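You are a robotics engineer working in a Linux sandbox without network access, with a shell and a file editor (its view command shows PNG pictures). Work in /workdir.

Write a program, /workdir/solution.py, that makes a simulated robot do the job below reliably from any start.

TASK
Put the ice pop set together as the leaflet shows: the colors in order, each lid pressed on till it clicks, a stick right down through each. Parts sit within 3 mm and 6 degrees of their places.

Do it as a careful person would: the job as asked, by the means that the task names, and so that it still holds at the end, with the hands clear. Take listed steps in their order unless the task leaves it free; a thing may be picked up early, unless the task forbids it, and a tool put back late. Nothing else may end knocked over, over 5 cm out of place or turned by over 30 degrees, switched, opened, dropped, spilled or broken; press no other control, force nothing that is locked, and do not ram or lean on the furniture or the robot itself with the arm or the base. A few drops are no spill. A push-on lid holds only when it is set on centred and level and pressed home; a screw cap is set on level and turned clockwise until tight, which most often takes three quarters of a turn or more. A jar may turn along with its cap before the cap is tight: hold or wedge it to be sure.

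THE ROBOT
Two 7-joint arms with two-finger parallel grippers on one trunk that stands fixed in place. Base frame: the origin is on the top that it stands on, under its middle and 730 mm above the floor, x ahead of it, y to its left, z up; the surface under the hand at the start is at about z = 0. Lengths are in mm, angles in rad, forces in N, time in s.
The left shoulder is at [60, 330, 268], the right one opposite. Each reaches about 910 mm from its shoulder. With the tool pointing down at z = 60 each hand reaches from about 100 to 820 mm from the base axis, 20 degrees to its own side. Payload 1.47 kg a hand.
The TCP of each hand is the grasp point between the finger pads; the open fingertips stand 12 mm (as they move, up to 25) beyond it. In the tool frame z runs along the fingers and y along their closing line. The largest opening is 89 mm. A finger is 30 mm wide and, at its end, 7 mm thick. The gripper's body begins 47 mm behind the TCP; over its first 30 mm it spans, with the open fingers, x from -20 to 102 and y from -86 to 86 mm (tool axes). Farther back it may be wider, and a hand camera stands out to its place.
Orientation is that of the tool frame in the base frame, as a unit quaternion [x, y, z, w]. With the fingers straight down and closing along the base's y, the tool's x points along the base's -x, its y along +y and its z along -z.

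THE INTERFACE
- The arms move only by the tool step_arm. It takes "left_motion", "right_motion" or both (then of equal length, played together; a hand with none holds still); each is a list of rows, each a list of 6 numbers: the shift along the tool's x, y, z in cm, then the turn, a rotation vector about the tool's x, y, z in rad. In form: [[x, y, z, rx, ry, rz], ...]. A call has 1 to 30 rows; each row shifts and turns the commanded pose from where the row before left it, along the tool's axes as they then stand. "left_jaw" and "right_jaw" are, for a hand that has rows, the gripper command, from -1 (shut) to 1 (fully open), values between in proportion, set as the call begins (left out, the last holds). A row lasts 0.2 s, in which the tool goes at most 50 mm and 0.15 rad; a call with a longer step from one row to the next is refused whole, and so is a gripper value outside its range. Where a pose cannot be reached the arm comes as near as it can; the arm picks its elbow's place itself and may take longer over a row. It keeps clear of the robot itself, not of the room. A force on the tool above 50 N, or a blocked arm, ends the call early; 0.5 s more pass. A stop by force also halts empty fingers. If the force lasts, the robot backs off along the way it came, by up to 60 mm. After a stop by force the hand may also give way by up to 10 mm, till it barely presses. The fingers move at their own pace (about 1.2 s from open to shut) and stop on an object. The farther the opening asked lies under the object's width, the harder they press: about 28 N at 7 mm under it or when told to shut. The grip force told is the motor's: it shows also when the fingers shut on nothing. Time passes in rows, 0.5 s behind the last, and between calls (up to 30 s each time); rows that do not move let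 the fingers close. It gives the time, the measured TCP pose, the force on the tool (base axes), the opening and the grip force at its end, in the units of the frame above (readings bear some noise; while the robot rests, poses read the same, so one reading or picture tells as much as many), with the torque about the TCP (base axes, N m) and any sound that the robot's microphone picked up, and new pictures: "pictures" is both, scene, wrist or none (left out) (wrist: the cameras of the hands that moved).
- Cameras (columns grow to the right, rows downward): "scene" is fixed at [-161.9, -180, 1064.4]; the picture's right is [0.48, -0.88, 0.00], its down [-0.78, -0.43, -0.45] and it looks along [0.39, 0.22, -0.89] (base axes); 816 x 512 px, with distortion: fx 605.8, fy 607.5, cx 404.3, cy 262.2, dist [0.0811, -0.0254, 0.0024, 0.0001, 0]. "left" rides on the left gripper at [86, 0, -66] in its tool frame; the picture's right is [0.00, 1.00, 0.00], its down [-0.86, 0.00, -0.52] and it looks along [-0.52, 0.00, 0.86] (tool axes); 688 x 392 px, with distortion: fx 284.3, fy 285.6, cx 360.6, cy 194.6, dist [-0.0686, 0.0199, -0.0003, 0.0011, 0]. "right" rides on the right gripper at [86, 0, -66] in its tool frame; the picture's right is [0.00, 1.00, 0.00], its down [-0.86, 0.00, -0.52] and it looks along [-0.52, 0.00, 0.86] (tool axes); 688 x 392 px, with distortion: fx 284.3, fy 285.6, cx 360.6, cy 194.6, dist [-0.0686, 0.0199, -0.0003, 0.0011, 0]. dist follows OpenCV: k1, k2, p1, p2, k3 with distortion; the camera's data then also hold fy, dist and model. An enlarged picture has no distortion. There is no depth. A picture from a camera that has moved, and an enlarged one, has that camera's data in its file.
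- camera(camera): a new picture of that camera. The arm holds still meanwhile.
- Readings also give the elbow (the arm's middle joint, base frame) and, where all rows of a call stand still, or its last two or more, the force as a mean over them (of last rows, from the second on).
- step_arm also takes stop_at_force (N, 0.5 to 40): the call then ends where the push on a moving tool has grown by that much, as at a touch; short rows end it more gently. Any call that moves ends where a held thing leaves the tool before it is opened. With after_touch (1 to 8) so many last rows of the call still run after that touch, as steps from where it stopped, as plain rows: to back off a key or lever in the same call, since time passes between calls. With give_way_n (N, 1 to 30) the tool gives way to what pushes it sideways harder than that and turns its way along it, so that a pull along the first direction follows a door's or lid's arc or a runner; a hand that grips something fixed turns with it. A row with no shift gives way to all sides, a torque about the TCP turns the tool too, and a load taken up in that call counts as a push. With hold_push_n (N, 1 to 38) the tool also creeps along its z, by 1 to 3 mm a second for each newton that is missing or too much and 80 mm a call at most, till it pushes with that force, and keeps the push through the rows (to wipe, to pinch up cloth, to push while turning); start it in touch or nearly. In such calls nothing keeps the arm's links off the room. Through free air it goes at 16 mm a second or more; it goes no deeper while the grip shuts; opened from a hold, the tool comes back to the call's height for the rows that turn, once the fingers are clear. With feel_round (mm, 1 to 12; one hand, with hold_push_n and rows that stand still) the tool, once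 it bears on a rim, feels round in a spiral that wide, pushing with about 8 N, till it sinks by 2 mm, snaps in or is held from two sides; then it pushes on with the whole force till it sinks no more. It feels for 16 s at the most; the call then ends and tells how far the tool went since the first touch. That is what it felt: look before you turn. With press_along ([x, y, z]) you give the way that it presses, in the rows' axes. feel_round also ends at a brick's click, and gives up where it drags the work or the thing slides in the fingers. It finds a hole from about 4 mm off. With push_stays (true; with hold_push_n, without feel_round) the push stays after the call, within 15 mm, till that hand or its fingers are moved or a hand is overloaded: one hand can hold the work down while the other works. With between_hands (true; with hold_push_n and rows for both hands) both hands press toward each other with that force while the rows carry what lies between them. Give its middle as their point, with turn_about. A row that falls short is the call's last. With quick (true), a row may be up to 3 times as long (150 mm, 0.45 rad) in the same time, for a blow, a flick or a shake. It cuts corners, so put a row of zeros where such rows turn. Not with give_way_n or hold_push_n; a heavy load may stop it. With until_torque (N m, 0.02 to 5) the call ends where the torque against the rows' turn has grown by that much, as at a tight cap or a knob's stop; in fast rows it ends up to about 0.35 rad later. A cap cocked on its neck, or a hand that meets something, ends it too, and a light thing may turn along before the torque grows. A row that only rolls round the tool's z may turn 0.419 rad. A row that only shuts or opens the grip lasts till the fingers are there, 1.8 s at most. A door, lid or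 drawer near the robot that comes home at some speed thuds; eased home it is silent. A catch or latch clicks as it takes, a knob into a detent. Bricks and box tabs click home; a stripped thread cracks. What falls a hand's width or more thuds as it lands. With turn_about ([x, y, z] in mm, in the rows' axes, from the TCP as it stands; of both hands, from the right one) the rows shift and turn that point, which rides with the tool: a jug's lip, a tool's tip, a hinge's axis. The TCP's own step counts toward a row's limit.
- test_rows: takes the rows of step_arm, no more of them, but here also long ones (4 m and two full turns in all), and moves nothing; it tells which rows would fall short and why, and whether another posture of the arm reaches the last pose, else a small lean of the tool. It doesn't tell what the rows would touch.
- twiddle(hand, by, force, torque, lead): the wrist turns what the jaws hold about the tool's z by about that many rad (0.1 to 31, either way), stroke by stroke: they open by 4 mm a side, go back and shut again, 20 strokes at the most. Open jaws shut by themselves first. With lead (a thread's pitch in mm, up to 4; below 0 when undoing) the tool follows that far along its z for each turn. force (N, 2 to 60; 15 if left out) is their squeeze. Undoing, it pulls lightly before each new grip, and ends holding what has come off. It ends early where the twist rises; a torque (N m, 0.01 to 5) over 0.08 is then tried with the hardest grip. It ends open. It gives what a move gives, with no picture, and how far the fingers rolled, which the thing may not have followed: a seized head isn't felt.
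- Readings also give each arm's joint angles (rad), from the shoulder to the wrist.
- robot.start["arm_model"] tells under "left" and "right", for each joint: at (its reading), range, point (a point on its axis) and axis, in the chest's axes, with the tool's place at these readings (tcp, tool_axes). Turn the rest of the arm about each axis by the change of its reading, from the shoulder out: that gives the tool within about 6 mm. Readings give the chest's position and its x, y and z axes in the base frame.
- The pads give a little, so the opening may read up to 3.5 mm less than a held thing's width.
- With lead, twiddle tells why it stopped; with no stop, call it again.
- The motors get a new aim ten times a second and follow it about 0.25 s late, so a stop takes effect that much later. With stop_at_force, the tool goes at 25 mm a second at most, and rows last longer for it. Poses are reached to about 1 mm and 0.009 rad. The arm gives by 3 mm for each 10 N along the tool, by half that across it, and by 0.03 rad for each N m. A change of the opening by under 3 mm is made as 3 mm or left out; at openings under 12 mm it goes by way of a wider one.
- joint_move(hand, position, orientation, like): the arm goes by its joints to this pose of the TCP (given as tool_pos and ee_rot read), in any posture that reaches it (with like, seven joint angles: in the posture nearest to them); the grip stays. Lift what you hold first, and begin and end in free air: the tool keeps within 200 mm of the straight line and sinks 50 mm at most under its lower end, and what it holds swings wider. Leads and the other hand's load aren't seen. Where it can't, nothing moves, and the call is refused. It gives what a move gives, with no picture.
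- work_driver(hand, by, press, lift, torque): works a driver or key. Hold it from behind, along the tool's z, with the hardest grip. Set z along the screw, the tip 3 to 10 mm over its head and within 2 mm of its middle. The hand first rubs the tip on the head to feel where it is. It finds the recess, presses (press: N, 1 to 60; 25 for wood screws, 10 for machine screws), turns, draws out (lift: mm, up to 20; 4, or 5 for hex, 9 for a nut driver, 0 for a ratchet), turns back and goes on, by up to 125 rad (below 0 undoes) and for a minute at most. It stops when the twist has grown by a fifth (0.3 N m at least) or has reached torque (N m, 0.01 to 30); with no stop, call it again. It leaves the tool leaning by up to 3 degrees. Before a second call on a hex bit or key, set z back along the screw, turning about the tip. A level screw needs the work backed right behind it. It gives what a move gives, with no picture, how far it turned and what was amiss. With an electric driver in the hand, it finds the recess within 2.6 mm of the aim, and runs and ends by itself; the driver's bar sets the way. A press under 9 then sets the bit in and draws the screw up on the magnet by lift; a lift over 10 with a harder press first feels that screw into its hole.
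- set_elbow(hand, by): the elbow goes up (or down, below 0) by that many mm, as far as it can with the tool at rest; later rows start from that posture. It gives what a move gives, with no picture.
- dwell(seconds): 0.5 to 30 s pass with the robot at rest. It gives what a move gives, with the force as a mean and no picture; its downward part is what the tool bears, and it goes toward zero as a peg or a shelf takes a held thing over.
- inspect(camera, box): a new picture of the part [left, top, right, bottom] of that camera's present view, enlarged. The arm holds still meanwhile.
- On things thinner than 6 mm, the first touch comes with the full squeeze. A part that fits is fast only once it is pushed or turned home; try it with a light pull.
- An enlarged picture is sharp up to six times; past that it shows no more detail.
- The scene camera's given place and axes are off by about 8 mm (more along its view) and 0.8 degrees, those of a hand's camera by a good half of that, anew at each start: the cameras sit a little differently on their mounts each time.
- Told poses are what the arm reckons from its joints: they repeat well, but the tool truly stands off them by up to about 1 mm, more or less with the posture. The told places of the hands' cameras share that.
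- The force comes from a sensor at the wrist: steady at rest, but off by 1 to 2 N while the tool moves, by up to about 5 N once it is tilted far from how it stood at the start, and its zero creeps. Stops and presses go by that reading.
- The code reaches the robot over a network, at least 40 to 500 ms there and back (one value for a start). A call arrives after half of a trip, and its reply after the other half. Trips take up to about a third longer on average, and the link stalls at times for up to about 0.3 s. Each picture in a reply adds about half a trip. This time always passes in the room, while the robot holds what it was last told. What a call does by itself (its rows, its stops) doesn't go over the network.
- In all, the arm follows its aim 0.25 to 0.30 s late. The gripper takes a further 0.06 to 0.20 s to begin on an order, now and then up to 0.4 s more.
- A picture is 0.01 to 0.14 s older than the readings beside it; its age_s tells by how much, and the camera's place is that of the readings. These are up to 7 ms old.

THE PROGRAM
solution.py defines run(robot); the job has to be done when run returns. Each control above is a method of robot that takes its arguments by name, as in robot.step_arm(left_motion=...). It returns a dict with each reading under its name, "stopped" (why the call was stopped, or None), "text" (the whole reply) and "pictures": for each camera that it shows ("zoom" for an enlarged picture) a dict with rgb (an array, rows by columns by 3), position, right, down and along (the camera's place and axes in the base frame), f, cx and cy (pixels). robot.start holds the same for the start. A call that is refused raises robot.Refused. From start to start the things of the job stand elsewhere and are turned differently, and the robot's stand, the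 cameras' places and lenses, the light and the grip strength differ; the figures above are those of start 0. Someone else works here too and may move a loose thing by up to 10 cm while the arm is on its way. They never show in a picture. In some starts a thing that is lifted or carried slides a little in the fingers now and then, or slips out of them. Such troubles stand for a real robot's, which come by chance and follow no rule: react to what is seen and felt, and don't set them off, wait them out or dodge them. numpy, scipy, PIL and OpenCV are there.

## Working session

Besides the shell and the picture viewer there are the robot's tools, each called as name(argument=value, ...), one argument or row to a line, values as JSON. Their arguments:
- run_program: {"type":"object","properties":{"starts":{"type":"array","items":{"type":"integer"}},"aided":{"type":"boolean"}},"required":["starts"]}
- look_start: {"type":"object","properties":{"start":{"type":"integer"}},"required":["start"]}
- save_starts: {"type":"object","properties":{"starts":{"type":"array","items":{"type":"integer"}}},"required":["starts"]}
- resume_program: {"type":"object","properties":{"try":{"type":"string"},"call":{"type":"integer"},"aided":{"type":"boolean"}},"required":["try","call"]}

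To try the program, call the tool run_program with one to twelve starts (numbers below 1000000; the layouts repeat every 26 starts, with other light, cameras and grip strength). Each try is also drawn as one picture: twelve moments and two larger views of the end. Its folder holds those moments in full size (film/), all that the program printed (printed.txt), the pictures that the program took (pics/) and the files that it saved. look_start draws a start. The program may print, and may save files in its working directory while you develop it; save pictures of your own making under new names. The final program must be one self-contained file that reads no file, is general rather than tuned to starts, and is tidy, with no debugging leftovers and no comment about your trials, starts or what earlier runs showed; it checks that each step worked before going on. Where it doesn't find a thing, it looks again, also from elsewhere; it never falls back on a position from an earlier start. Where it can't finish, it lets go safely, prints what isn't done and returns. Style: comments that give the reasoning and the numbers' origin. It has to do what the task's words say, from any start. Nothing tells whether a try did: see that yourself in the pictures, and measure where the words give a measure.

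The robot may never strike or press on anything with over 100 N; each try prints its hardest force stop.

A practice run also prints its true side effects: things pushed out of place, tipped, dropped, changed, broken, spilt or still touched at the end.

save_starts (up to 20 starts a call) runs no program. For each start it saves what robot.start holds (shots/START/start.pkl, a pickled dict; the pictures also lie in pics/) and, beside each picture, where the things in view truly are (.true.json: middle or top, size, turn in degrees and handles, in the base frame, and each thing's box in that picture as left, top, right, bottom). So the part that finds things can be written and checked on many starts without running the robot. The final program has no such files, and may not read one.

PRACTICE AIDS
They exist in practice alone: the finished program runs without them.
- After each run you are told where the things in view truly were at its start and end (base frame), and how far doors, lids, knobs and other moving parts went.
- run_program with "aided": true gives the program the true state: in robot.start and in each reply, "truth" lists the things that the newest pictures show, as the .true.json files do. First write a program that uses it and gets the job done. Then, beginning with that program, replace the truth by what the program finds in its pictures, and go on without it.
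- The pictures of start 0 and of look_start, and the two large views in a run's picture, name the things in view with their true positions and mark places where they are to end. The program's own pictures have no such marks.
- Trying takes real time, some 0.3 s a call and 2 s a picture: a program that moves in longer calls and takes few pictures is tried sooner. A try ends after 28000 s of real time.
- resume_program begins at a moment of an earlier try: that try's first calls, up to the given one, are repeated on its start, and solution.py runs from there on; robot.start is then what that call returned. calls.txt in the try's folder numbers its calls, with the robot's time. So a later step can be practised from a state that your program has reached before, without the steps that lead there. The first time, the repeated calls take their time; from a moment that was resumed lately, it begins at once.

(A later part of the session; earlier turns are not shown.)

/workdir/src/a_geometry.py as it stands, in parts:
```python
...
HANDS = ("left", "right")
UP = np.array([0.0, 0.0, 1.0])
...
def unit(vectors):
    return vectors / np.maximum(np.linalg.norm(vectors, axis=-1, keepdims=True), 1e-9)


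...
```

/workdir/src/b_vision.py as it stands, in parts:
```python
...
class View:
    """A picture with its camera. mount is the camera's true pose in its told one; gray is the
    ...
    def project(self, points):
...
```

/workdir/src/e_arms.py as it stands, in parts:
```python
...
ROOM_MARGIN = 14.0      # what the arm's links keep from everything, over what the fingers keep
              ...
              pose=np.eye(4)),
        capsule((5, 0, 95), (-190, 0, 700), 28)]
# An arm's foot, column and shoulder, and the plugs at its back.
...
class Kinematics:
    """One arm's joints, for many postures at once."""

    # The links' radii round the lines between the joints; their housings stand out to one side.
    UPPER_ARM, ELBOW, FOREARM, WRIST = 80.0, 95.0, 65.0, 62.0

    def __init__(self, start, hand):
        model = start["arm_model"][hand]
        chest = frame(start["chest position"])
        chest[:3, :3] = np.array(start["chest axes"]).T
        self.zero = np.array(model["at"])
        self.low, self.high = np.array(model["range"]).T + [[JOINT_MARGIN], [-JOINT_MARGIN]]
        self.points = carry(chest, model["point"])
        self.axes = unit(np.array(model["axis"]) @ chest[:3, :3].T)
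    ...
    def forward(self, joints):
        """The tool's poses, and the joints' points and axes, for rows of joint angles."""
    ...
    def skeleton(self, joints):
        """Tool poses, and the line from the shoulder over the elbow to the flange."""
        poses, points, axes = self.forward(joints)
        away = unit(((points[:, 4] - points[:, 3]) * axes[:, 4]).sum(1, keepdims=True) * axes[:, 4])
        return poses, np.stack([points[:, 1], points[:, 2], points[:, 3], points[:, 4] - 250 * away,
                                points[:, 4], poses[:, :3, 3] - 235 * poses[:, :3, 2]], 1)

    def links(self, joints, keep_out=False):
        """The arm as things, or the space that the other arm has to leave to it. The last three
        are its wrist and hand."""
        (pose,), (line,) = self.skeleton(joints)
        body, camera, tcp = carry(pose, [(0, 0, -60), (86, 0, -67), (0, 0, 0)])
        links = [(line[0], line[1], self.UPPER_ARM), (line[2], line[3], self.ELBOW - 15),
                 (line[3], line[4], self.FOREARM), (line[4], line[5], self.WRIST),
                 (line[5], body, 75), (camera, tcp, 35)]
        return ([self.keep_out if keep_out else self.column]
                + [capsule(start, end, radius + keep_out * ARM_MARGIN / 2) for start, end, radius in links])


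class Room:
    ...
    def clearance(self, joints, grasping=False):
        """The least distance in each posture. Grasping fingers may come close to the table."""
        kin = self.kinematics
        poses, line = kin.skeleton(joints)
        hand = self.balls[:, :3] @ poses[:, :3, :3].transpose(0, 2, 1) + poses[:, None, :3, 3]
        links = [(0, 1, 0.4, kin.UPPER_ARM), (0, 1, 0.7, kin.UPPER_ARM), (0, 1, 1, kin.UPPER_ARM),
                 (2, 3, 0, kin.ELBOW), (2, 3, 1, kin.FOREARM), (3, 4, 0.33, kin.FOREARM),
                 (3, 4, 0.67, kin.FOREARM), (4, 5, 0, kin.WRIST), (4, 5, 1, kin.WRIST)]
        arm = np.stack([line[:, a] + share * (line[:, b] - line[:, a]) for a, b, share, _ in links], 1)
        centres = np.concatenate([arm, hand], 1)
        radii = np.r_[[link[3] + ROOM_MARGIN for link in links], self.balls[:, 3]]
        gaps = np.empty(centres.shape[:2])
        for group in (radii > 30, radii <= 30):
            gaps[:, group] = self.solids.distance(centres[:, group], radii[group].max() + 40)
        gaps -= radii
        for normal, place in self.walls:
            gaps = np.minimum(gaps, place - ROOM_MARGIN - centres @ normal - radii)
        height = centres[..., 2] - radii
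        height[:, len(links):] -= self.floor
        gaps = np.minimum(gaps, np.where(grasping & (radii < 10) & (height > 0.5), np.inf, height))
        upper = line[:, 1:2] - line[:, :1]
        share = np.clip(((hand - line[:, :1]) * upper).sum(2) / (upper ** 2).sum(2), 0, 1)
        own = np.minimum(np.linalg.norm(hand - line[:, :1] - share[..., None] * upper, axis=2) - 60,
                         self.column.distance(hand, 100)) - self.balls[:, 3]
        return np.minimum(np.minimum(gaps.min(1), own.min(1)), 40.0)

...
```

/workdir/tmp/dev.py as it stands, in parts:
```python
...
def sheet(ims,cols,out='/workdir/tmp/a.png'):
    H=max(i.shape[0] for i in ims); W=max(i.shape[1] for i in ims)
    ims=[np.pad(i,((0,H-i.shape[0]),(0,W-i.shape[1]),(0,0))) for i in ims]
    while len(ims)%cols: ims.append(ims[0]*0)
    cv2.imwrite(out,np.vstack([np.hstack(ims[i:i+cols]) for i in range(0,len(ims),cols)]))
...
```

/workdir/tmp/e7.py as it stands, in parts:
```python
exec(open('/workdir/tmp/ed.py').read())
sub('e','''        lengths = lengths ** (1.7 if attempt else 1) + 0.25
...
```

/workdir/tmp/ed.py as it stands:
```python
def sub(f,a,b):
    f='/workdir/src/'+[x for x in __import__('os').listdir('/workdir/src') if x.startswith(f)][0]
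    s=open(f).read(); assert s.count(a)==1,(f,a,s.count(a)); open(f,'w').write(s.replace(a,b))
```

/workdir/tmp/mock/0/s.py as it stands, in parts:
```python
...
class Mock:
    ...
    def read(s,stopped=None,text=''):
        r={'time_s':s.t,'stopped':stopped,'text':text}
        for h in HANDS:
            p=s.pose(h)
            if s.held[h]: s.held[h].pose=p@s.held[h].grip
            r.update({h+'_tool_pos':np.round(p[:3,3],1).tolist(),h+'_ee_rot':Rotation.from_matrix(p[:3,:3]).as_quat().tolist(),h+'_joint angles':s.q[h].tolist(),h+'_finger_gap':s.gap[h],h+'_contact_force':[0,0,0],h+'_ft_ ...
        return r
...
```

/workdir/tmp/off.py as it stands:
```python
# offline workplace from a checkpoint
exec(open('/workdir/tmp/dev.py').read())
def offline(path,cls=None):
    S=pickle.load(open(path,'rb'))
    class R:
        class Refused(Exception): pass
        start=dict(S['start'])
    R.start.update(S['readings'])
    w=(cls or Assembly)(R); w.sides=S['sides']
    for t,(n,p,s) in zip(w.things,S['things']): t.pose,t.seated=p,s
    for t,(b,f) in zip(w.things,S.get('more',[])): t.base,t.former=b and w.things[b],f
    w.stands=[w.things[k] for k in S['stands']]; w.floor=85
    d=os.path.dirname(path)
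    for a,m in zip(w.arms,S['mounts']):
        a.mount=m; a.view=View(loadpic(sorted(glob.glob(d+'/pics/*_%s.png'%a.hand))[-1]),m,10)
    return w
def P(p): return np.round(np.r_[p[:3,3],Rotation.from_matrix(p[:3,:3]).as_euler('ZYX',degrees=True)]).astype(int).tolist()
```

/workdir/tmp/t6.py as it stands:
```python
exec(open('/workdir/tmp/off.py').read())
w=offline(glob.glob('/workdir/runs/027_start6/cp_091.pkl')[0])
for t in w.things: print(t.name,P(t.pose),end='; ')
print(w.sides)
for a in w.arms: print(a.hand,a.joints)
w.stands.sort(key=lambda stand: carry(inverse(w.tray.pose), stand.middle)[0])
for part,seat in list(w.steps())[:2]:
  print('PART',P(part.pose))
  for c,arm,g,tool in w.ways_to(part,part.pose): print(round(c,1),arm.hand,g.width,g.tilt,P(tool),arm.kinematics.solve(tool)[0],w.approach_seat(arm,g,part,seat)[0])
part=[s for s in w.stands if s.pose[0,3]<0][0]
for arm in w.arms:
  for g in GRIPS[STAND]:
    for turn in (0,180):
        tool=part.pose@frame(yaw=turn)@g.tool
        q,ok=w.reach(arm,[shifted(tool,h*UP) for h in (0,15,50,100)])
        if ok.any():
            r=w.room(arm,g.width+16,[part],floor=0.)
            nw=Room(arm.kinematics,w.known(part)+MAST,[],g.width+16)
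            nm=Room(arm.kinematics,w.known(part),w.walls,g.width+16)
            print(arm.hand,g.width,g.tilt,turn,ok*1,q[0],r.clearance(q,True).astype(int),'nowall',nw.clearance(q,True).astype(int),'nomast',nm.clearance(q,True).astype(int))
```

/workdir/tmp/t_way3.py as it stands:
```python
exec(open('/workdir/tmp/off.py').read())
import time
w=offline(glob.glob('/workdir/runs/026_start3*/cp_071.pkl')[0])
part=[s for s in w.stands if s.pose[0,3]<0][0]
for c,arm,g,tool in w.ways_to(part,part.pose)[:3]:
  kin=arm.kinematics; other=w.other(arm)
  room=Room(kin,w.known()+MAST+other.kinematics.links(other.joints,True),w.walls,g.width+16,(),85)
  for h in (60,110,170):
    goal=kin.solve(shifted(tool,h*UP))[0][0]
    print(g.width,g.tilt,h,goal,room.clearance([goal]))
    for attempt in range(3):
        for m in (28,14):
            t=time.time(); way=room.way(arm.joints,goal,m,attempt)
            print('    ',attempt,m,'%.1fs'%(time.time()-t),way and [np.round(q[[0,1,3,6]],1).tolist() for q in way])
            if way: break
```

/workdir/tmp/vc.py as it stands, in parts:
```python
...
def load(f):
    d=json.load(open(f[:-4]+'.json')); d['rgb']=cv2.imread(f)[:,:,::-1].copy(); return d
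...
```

View /workdir/runs/027_start6/film.png

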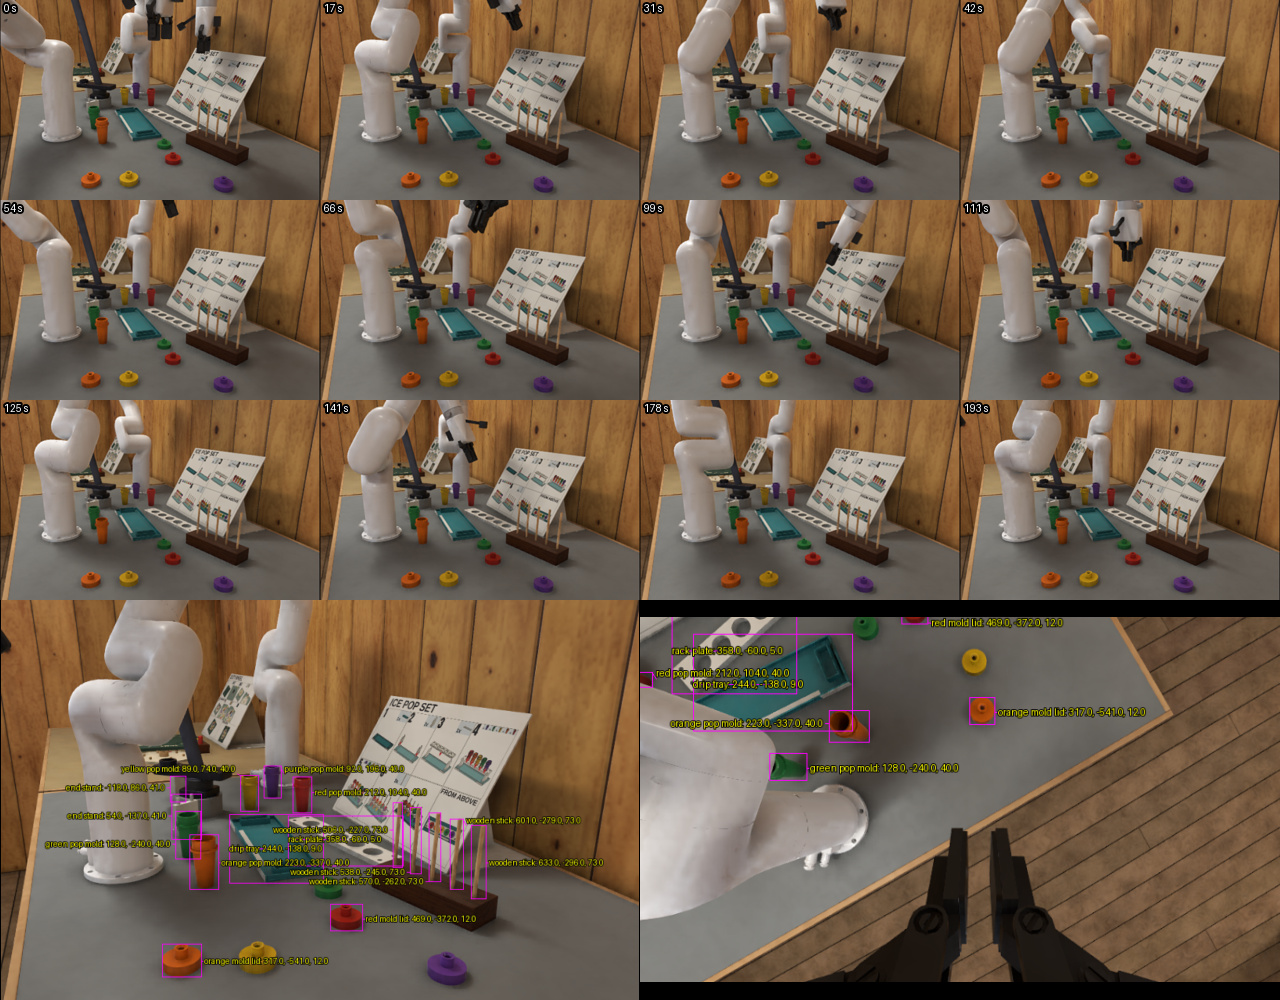

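```bash
cd /workdir && ls shots | head -30 | tr '\n' ' '; ls shots/6 shots/6/pics; sed -n 1,75p src/b_vision.py
```

```text
0 1 10 11 12 13 14 15 16 17 18 19 2 20 21 22 23 24 25 3 4 5 6 7 8 9 shots/6:
pics
start.pkl

shots/6/pics:
000_left.json
000_left.png
000_left.true.json
000_right.json
000_right.png
000_right.true.json
000_scene.json
000_scene.png
000_scene.true.json


# ---------------------------------------------------------------------------------------------
# Pictures
# ---------------------------------------------------------------------------------------------

# Each paint's hue and how far it strays in light and shade, once the table is made gray.
HUES = {"red": (1, 9), "orange": (22, 8), "yellow": (46, 11), "green": (135, 22),
        "purple": (272, 25), "teal": (186, 18), "brown": (18, 14), "wood": (30, 12)}
TOOL_TO_CAMERA = frame((86.5, 0, -67), 0, -31.1) @ frame(yaw=90)   # as the robot tells it


def smoothstep(values, low, high):
    return np.clip((values - low) / (high - low), 0, 1)


class View:
    """A picture with its camera. mount is the camera's true pose in its told one; gray is the
    table's colour, which a wide picture measures for itself."""

    def __init__(self, picture, mount, gap, gray=None, robot=(), arm=None):
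        self.arm = arm
        self.robot = list(robot)        # the robot's own links as they stood, which may be in view
        self.told = np.eye(4)
        axes = np.column_stack([picture[name] for name in ("right", "down", "along")])
        self.told[:3, :3] = Rotation.from_matrix(axes).as_matrix()
        self.told[:3, 3] = picture["position"]
        self.focal = np.array([picture["f"], picture.get("fy", picture["f"])])
        self.centre = np.array([picture["cx"], picture["cy"]])
        self.lens = np.array(picture.get("dist", np.zeros(5)), float)
        self.height, self.width = picture["rgb"].shape[:2]
        self.remount(mount)
        self.mask_fingers(gap)
        rgb = cv2.GaussianBlur(picture["rgb"].astype(np.float32), (0, 0), 0.8)
        self.gray = self._table_colour(rgb) if gray is None else gray
        self.rgb = rgb / self.gray.astype(np.float32)          # the table is now about (1, 1, 1)
        self.hue, self.saturation, self.value = cv2.split(cv2.cvtColor(self.rgb, cv2.COLOR_RGB2HSV))
        self._maps = {}

    def remount(self, mount):
        self.pose = self.told @ mount
        self.eye = self.pose[:3, 3]

    def mask_fingers(self, gap):
        fingers = self.draw(finger_shape(gap), self.told @ inverse(TOOL_TO_CAMERA))
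        self.clear = ~cv2.dilate(fingers, np.ones((3, 3)), iterations=int(self.focal[0] / 40)).astype(bool)

    def with_gap(self, gap):
        view = copy.copy(self)
        view.mask_fingers(gap)
        return view

    def from_tool(self, tool):
        """The same camera with the tool elsewhere, to tell what it would see from there."""
        view = copy.copy(self)
        view.told = tool @ TOOL_TO_CAMERA
        view.remount(np.eye(4))
        return view

    def sees(self, points, obstacles, step):
        pixels = self.project(points)
        seen = sample(self.clear.astype(np.uint8), pixels[None])[0] > 0
        seen[seen] = ~obstacles.hide(points[seen], self.eye, step)
        return seen

    def _table_colour(self, rgb):
        """The table is the commonest gray; the paper is twice as light, the fingers are black."""
        pixels = rgb[self.clear][::7]
        top = pixels.max(1)
        grays = pixels[(np.ptp(pixels, axis=1) < 0.26 * top) & (top > 45) & (top < 165)]
        if len(grays) < 100:
            return np.full(3, 100.0)
        level = grays.mean(1)
        return np.median(grays[abs(level / np.percentile(level, 40) - 1) < 0.25], axis=0)
```

```bash
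cd /workdir && cat > tmp/t_arm.py <<'E'
exec(open('/workdir/tmp/dev.py').read())
ims=[]
for s in (0,3,6,9,13,20):
    S=pickle.load(open(f'/workdir/shots/{s}/start.pkl','rb'))
    p=S['pictures']['scene']; v=View(p,np.eye(4),10,np.full(3,100.))
    im=p['rgb'][:,:,::-1].copy()
    for h in HANDS:
        k=Kinematics(S,h); q=np.array(S[h+'_joint angles'])
        _,line=k.skeleton(q); line=line[0]; ax=k.forward(q)[2][0]
        balls=[(line[0]+0.4*(line[1]-line[0]),80),(line[0]+0.7*(line[1]-line[0]),60),(line[2]+45*ax[3],58),(line[2]-45*ax[3],58),(line[3],65),(line[3]+.33*(line[4]-line[3]),65),(line[3]+.67*(line[4]-line[3]),65),(line[4],62),(line[5],62)]
        for c,r in balls:
            d=unit(c-v.eye); a=unit(np.cross(d,UP)); b=np.cross(d,a); t=np.linspace(0,6.283,40)[:,None]
            pts=v.project(c+r*(np.cos(t)*a+np.sin(t)*b))
            if abs(pts).max()<3000: cv2.polylines(im,[np.rint(pts).astype(np.int32)],True,(0,0,255) if r==58 else (0,200,0),1,cv2.LINE_AA)
    ims.append(im)
sheet(ims,2)
E
python tmp/t_arm.py
```

```text
(no output)
```

View /workdir/tmp/a.png

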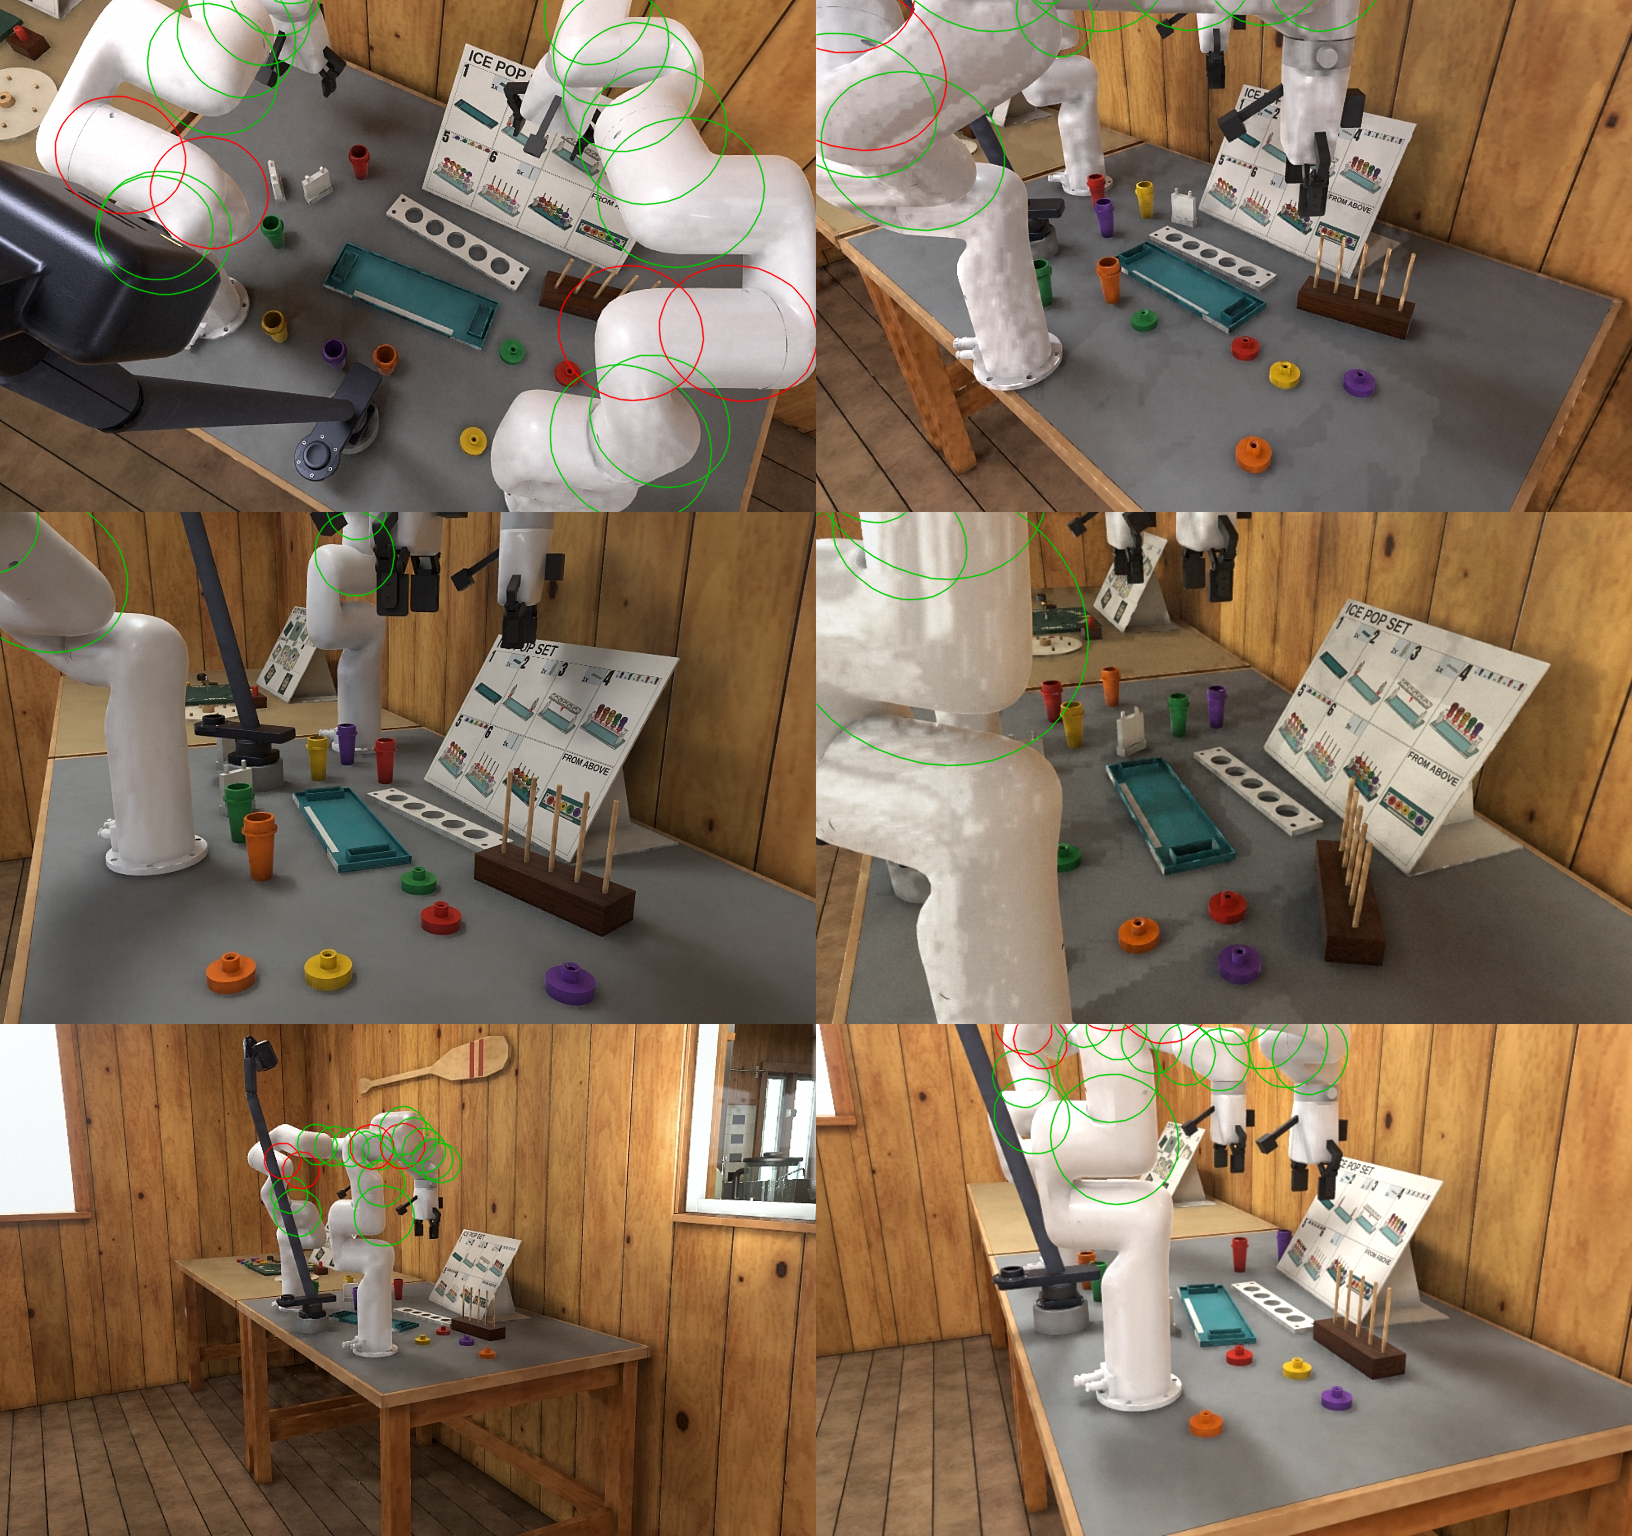

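```bash
cd /workdir && cat > tmp/e8.py <<'E'
exec(open('/workdir/tmp/ed.py').read())
sub('e','''    # The links' radii round the lines between the joints; their housings stand out to one side.
    UPPER_ARM, ELBOW, FOREARM, WRIST = 80.0, 95.0, 65.0, 62.0
''','''    # Balls that fill the arm, as the scene camera shows it: each lies that share of the way between
    # two points of the skeleton, that far out along the elbow's axis, and has that radius.
    BALLS = ((0, 1, 0.4, 0, 80), (0, 1, 0.7, 0, 55), (2, 3, 0, 0, 50), (2, 3, 0, 70, 50), (2, 3, 0.5, 80, 42),
             (2, 3, 1, 70, 48), (2, 3, 1, 0, 55), (3, 4, 0.33, 0, 60), (3, 4, 0.67, 0, 65), (4, 5, 0, 0, 62),
             (4, 5, 1, 0, 55))
''')
sub('e','''        """Tool poses, and the line from the shoulder over the elbow to the flange."""
        poses, points, axes = self.forward(joints)
        away = unit(((points[:, 4] - points[:, 3]) * axes[:, 4]).sum(1, keepdims=True) * axes[:, 4])
        return poses, np.stack([points[:, 1], points[:, 2], points[:, 3], points[:, 4] - 250 * away,
                                points[:, 4], poses[:, :3, 3] - 235 * poses[:, :3, 2]], 1)
''','''        """Tool poses, the line from the shoulder over the elbow to the flange, and the direction
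        in which the elbow's housing stands out."""
        poses, points, axes = self.forward(joints)
        away = unit(((points[:, 4] - points[:, 3]) * axes[:, 4]).sum(1, keepdims=True) * axes[:, 4])
        line = np.stack([points[:, 1], points[:, 2], points[:, 3], points[:, 4] - 250 * away,
                         points[:, 4], poses[:, :3, 3] - 235 * poses[:, :3, 2]], 1)
        return poses, line, -np.sign(self.axes[0, 2]) * axes[:, 3]
''')
sub('e','''        (pose,), (line,) = self.skeleton(joints)
''','''        (pose,), (line,), (out,) = self.skeleton(joints)
''')
sub('e','''        links = [(line[0], line[1], self.UPPER_ARM), (line[2], line[3], self.ELBOW - 15),
                 (line[3], line[4], self.FOREARM), (line[4], line[5], self.WRIST),
                 (line[5], body, 75), (camera, tcp, 35)]
''','''        links = [(line[0], line[1], 80), (line[2] + 35 * out, line[3] + 35 * out, 85), (line[3], line[4], 65),
                 (line[4], line[5], 62), (line[5], body, 75), (camera, tcp, 35)]
''')
sub('e','''        poses, line = kin.skeleton(joints)
''','''        poses, line, out = kin.skeleton(joints)
''')
sub('e','''        links = [(0, 1, 0.4, kin.UPPER_ARM), (0, 1, 0.7, kin.UPPER_ARM), (0, 1, 1, kin.UPPER_ARM),
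                 (2, 3, 0, kin.ELBOW), (2, 3, 1, kin.FOREARM), (3, 4, 0.33, kin.FOREARM),
                 (3, 4, 0.67, kin.FOREARM), (4, 5, 0, kin.WRIST), (4, 5, 1, kin.WRIST)]
        arm = np.stack([line[:, a] + share * (line[:, b] - line[:, a]) for a, b, share, _ in links], 1)
        centres = np.concatenate([arm, hand], 1)
        radii = np.r_[[link[3] + ROOM_MARGIN for link in links], self.balls[:, 3]]
''','''        arm = np.stack([line[:, a] + share * (line[:, b] - line[:, a]) + aside * out
                        for a, b, share, aside, _ in kin.BALLS], 1)
        centres = np.concatenate([arm, hand], 1)
        radii = np.r_[[ball[4] + ROOM_MARGIN for ball in kin.BALLS], self.balls[:, 3]]
''')
sub('e','height[:, len(links):]','height[:, len(kin.BALLS):]')
E
python tmp/e8.py; grep -n "skeleton" src/*.py; cat > tmp/t_arm.py <<'E'
exec(open('/workdir/tmp/dev.py').read())
ims=[]
for s in (0,13,1,2):
    S=pickle.load(open(f'/workdir/shots/{s}/start.pkl','rb'))
    p=S['pictures']['scene']; v=View(p,np.eye(4),10,np.full(3,100.))
    im=p['rgb'][:,:,::-1].copy()
    for h in HANDS:
        k=Kinematics(S,h); q=np.array(S[h+'_joint angles'])
        _,(line,),(out,)=k.skeleton(q); print(h,k.axes[0],out)
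        for a,b,sh,aside,r in k.BALLS:
            c=line[a]+sh*(line[b]-line[a])+aside*out
            d=unit(c-v.eye); a=unit(np.cross(d,UP)); b=np.cross(d,a); t=np.linspace(0,6.283,40)[:,None]
            pts=v.project(c+r*(np.cos(t)*a+np.sin(t)*b))
            if abs(pts).max()<3000: cv2.polylines(im,[np.rint(pts).astype(np.int32)],True,(0,0,255) if aside else (0,200,0),1,cv2.LINE_AA)
    ims.append(im)
sheet(ims,2)
E
python tmp/t_arm.py
```

```text
src/e_arms.py:57:    # two points of the skeleton, that far out along the elbow's axis, and has that radius.
src/e_arms.py:122:    def skeleton(self, joints):
src/e_arms.py:134:        (pose,), (line,), (out,) = self.skeleton(joints)
src/e_arms.py:154:        poses, line, out = kin.skeleton(joints)
left [ 0.  0. -1.] [-0.22  0.9   0.38]
right [0. 0. 1.] [ 0.49 -0.87 -0.01]
left [ 0.  0. -1.] [-0.41  0.85  0.32]
right [0. 0. 1.] [ 0.64 -0.76  0.01]
left [ 0.  0. -1.] [-0.48  0.87  0.09]
right [0. 0. 1.] [ 0.65 -0.76 -0.03]
left [ 0.  0. -1.] [ 0.54  0.75 -0.38]
right [0. 0. 1.] [ 0.51 -0.85 -0.16]
```

View /workdir/tmp/a.png

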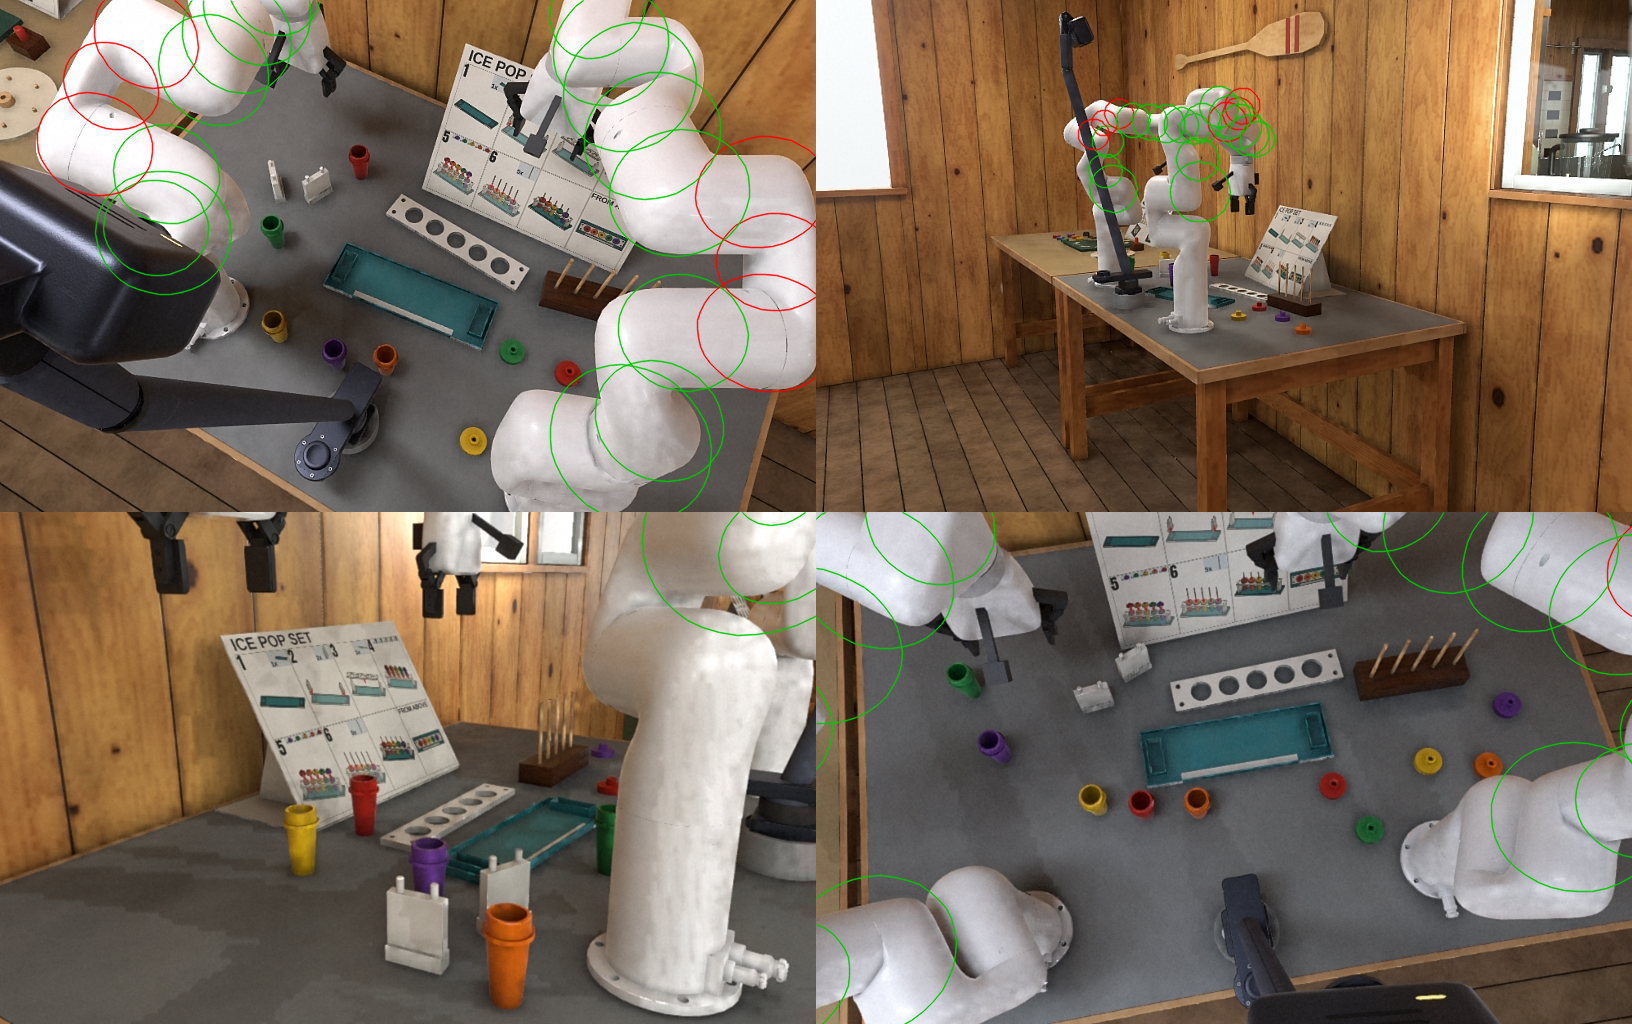

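```bash
cd /workdir && sed -i 's/capsule((5, 0, 95), (-190, 0, 700), 28)/capsule((5, 0, 95), (-270, 0, 950), 28)/' src/e_arms.py && python tmp/t6.py | grep -v "^right [15]" | cut -c1-150 | tail -n +4; python tmp/t_way3.py | head -12
```

```text
PART [-120, 87, 0, 9, 0, 0]
21.4 left 12 15 [-120, 86, 70, -81, -15, 180] [[ 2.24 -0.32  0.    2.95 -0.53  0.39  1.3 ]] 0.4045499529343168
21.7 left 12 -15 [-120, 86, 70, 99, 15, -180] [[ 2.24 -0.33  0.    2.95 -0.53  0.39 -1.84]] 0.19087713429394354
PART [53, -137, 0, 163, 0, 0]
17.5 right 12 15 [53, -138, 70, -107, -15, 180] [[ 1.54 -0.49  0.    2.97  0.09  0.91 -2.94]] 9.104511044671398
25.2 right 56 -15 [55, -138, 70, 163, 15, -180] [[ 1.81 -0.64  0.    3.08 -0.3   0.85 -0.82]] 0.68997304416909
25.8 left 12 0 [53, -137, 67, 73, 0, -180] [[1.59 0.25 0.   2.24 0.   0.65 2.86]] 0.32306513382432805
25.9 right 56 15 [55, -138, 70, -17, -15, 180] [[ 1.81 -0.64  0.    3.08 -0.3   0.85  2.32]] 0.09545082389472337
34.1 left 56 0 [53, -137, 67, -17, 0, 180] [[1.59 0.25 0.   2.24 0.   0.65 1.29]] 0.06962442440889777
53.3 right 56 -30 [52, -137, 71, 163, 30, -180] [[ 2.01 -0.38  0.    2.93 -0.46  1.01 -0.51]] 0.6279095635883596
54.1 right 56 30 [52, -137, 71, -17, -30, 180] [[ 2.01 -0.38  0.    2.93 -0.46  1.01  2.63]] 0.15750940985023043
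left 12 0 0 [1 1 1 1] [ 2.21 -0.24  0.    2.83  0.    0.55  0.79] [ 6  3 -1 -6] nowall [ 6  3 -1 -6] nomast [40 40 40 37]
left 12 0 180 [1 1 1 1] [ 2.21 -0.24  0.    2.83  0.    0.55 -2.35] [ 6  3 -1 -6] nowall [ 6  3 -1 -6] nomast [40 40 40 37]
left 12 15 0 [1 1 1 1] [ 2.24 -0.32  0.    2.95 -0.53  0.39  1.3 ] [34 34 25  4] nowall [34 34 25 11] nomast [40 40 36  4]
left 12 15 180 [1 1 1 1] [ 2.11 -0.11  0.    2.66  0.23  0.81 -2.62] [-41 -45 -53 -64] nowall [-41 -45 -53 -64] nomast [40 40 40 40]
left 12 -15 0 [1 1 1 1] [ 2.11 -0.11  0.    2.65  0.23  0.81  0.52] [-41 -45 -53 -64] nowall [-41 -45 -53 -64] nomast [40 40 40 40]
left 12 -15 180 [1 1 1 1] [ 2.24 -0.33  0.    2.95 -0.53  0.39 -1.84] [34 34 34  4] nowall [34 34 34 40] nomast [40 40 36  4]
left 12 30 0 [1 1 1 1] [ 2.32 -0.34  0.    2.98 -1.2   0.44  2.  ] [ 34  34  24 -17] nowall [34 34 35 24] nomast [ 40  40  24 -17]
left 12 30 180 [1 1 1 1] [ 2.01  0.08  0.    2.45  0.32  1.08 -2.77] [-73 -75 -77 -70] nowall [-73 -75 -77 -70] nomast [40 40 40 40]
left 12 -30 0 [1 1 1 1] [2.01 0.08 0.   2.45 0.32 1.08 0.37] [-73 -75 -77 -70] nowall [-73 -75 -77 -70] nomast [40 40 40 40]
left 12 -30 180 [1 1 1 1] [ 2.32 -0.35  0.    2.98 -1.2   0.44 -1.14] [ 34  34  24 -17] nowall [34 34 35 40] nomast [ 40  40  24 -17]
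left 56 0 0 [1 1 1 1] [ 2.21 -0.24  0.    2.83  0.    0.55 -0.78] [-3  3 -1 -6] nowall [-3  3 -1 -6] nomast [40 40 40 37]
left 56 0 180 [1 1 1 1] [ 2.21 -0.24  0.    2.83  0.    0.55  2.36] [-3  3 -1 -6] nowall [-3  3 -1 -6] nomast [40 40 40 37]
left 56 15 0 [1 1 1 1] [ 2.18 -0.32  0.    2.95  0.53  0.38 -1.29] [-1 -1  0 -6] nowall [-1 -1  0  2] nomast [40 40 29 -6]
left 56 15 180 [1 1 1 1] [ 2.3  -0.11  0.    2.66 -0.23  0.81  2.63] [-2  6 15 15] nowall [-2  6 15 15] nomast [40 40 40 40]
left 56 -15 0 [1 1 1 1] [ 2.3  -0.11  0.    2.66 -0.23  0.81 -0.51] [-2  6 15 15] nowall [-2  6 15 15] nomast [40 40 40 40]
left 56 -15 180 [1 1 1 1] [ 2.18 -0.32  0.    2.95  0.53  0.38  1.85] [-1 -1  0 -6] nowall [-1 -1  0  2] nomast [40 40 29 -6]
left 56 30 0 [1 1 1 1] [ 2.1  -0.34  0.    2.98  1.21  0.43 -1.99] [ -2   8   8 -33] nowall [-2  8  8  0] nomast [ 40  40   8 -33]
left 56 30 180 [1 1 1 1] [ 2.4   0.07  0.    2.46 -0.32  1.08  2.77] [-4  4 15 35] nowall [-4  4 15 35] nomast [40 40 40 40]
left 56 -30 0 [1 1 1 1] [ 2.4   0.07  0.    2.46 -0.32  1.08 -0.37] [-4  4 15 35] nowall [-4  4 15 35] nomast [40 40 40 40]
left 56 -30 180 [1 1 1 1] [ 2.1  -0.34  0.    2.97  1.21  0.43  1.15] [ -2   8   8 -33] nowall [-2  8  8  0] nomast [ 40  40   8 -33]
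12 0 60 [ 2.38 -0.7   0.    2.94 -0.    0.9   1.73] [17.15]
     0 28 0.4s None
     0 14 0.4s None
     1 28 0.8s [[1.2, -0.4, 1.8, 2.2], [1.7, -0.7, 1.8, 2.0], [2.4, -0.8, 2.4, 1.7], [2.4, -0.7, 2.9, 1.7]]
     2 28 1.8s [[1.2, -0.4, 1.8, 2.3], [1.6, -0.6, 1.6, 2.2], [2.2, -0.7, 2.1, 1.7], [2.4, -0.8, 2.6, 1.7], [2.4, -0.7, 2.9, 1.7]]
12 0 110 [ 2.38 -0.8   0.    2.84 -0.    1.1   1.73] [40.]
     0 28 0.4s None
     0 14 0.2s [[2.4, -1.0, 2.3, 1.7], [2.4, -0.8, 2.8, 1.7]]
     1 28 0.5s [[1.2, -0.4, 1.8, 2.2], [1.7, -0.7, 1.8, 2.0], [2.4, -0.8, 2.5, 1.7], [2.4, -0.8, 2.8, 1.7]]
     2 28 0.7s [[1.6, -0.4, 1.8, 2.2], [2.0, -0.6, 1.8, 2.1], [2.4, -0.7, 2.2, 1.7], [2.4, -0.8, 2.8, 1.7]]
12 0 170 [ 2.38 -0.84  0.    2.69  0.    1.3   1.73] [40.]
     0 28 0.3s [[2.4, -0.9, 2.0, 1.7], [2.4, -0.8, 2.7, 1.7]]
```

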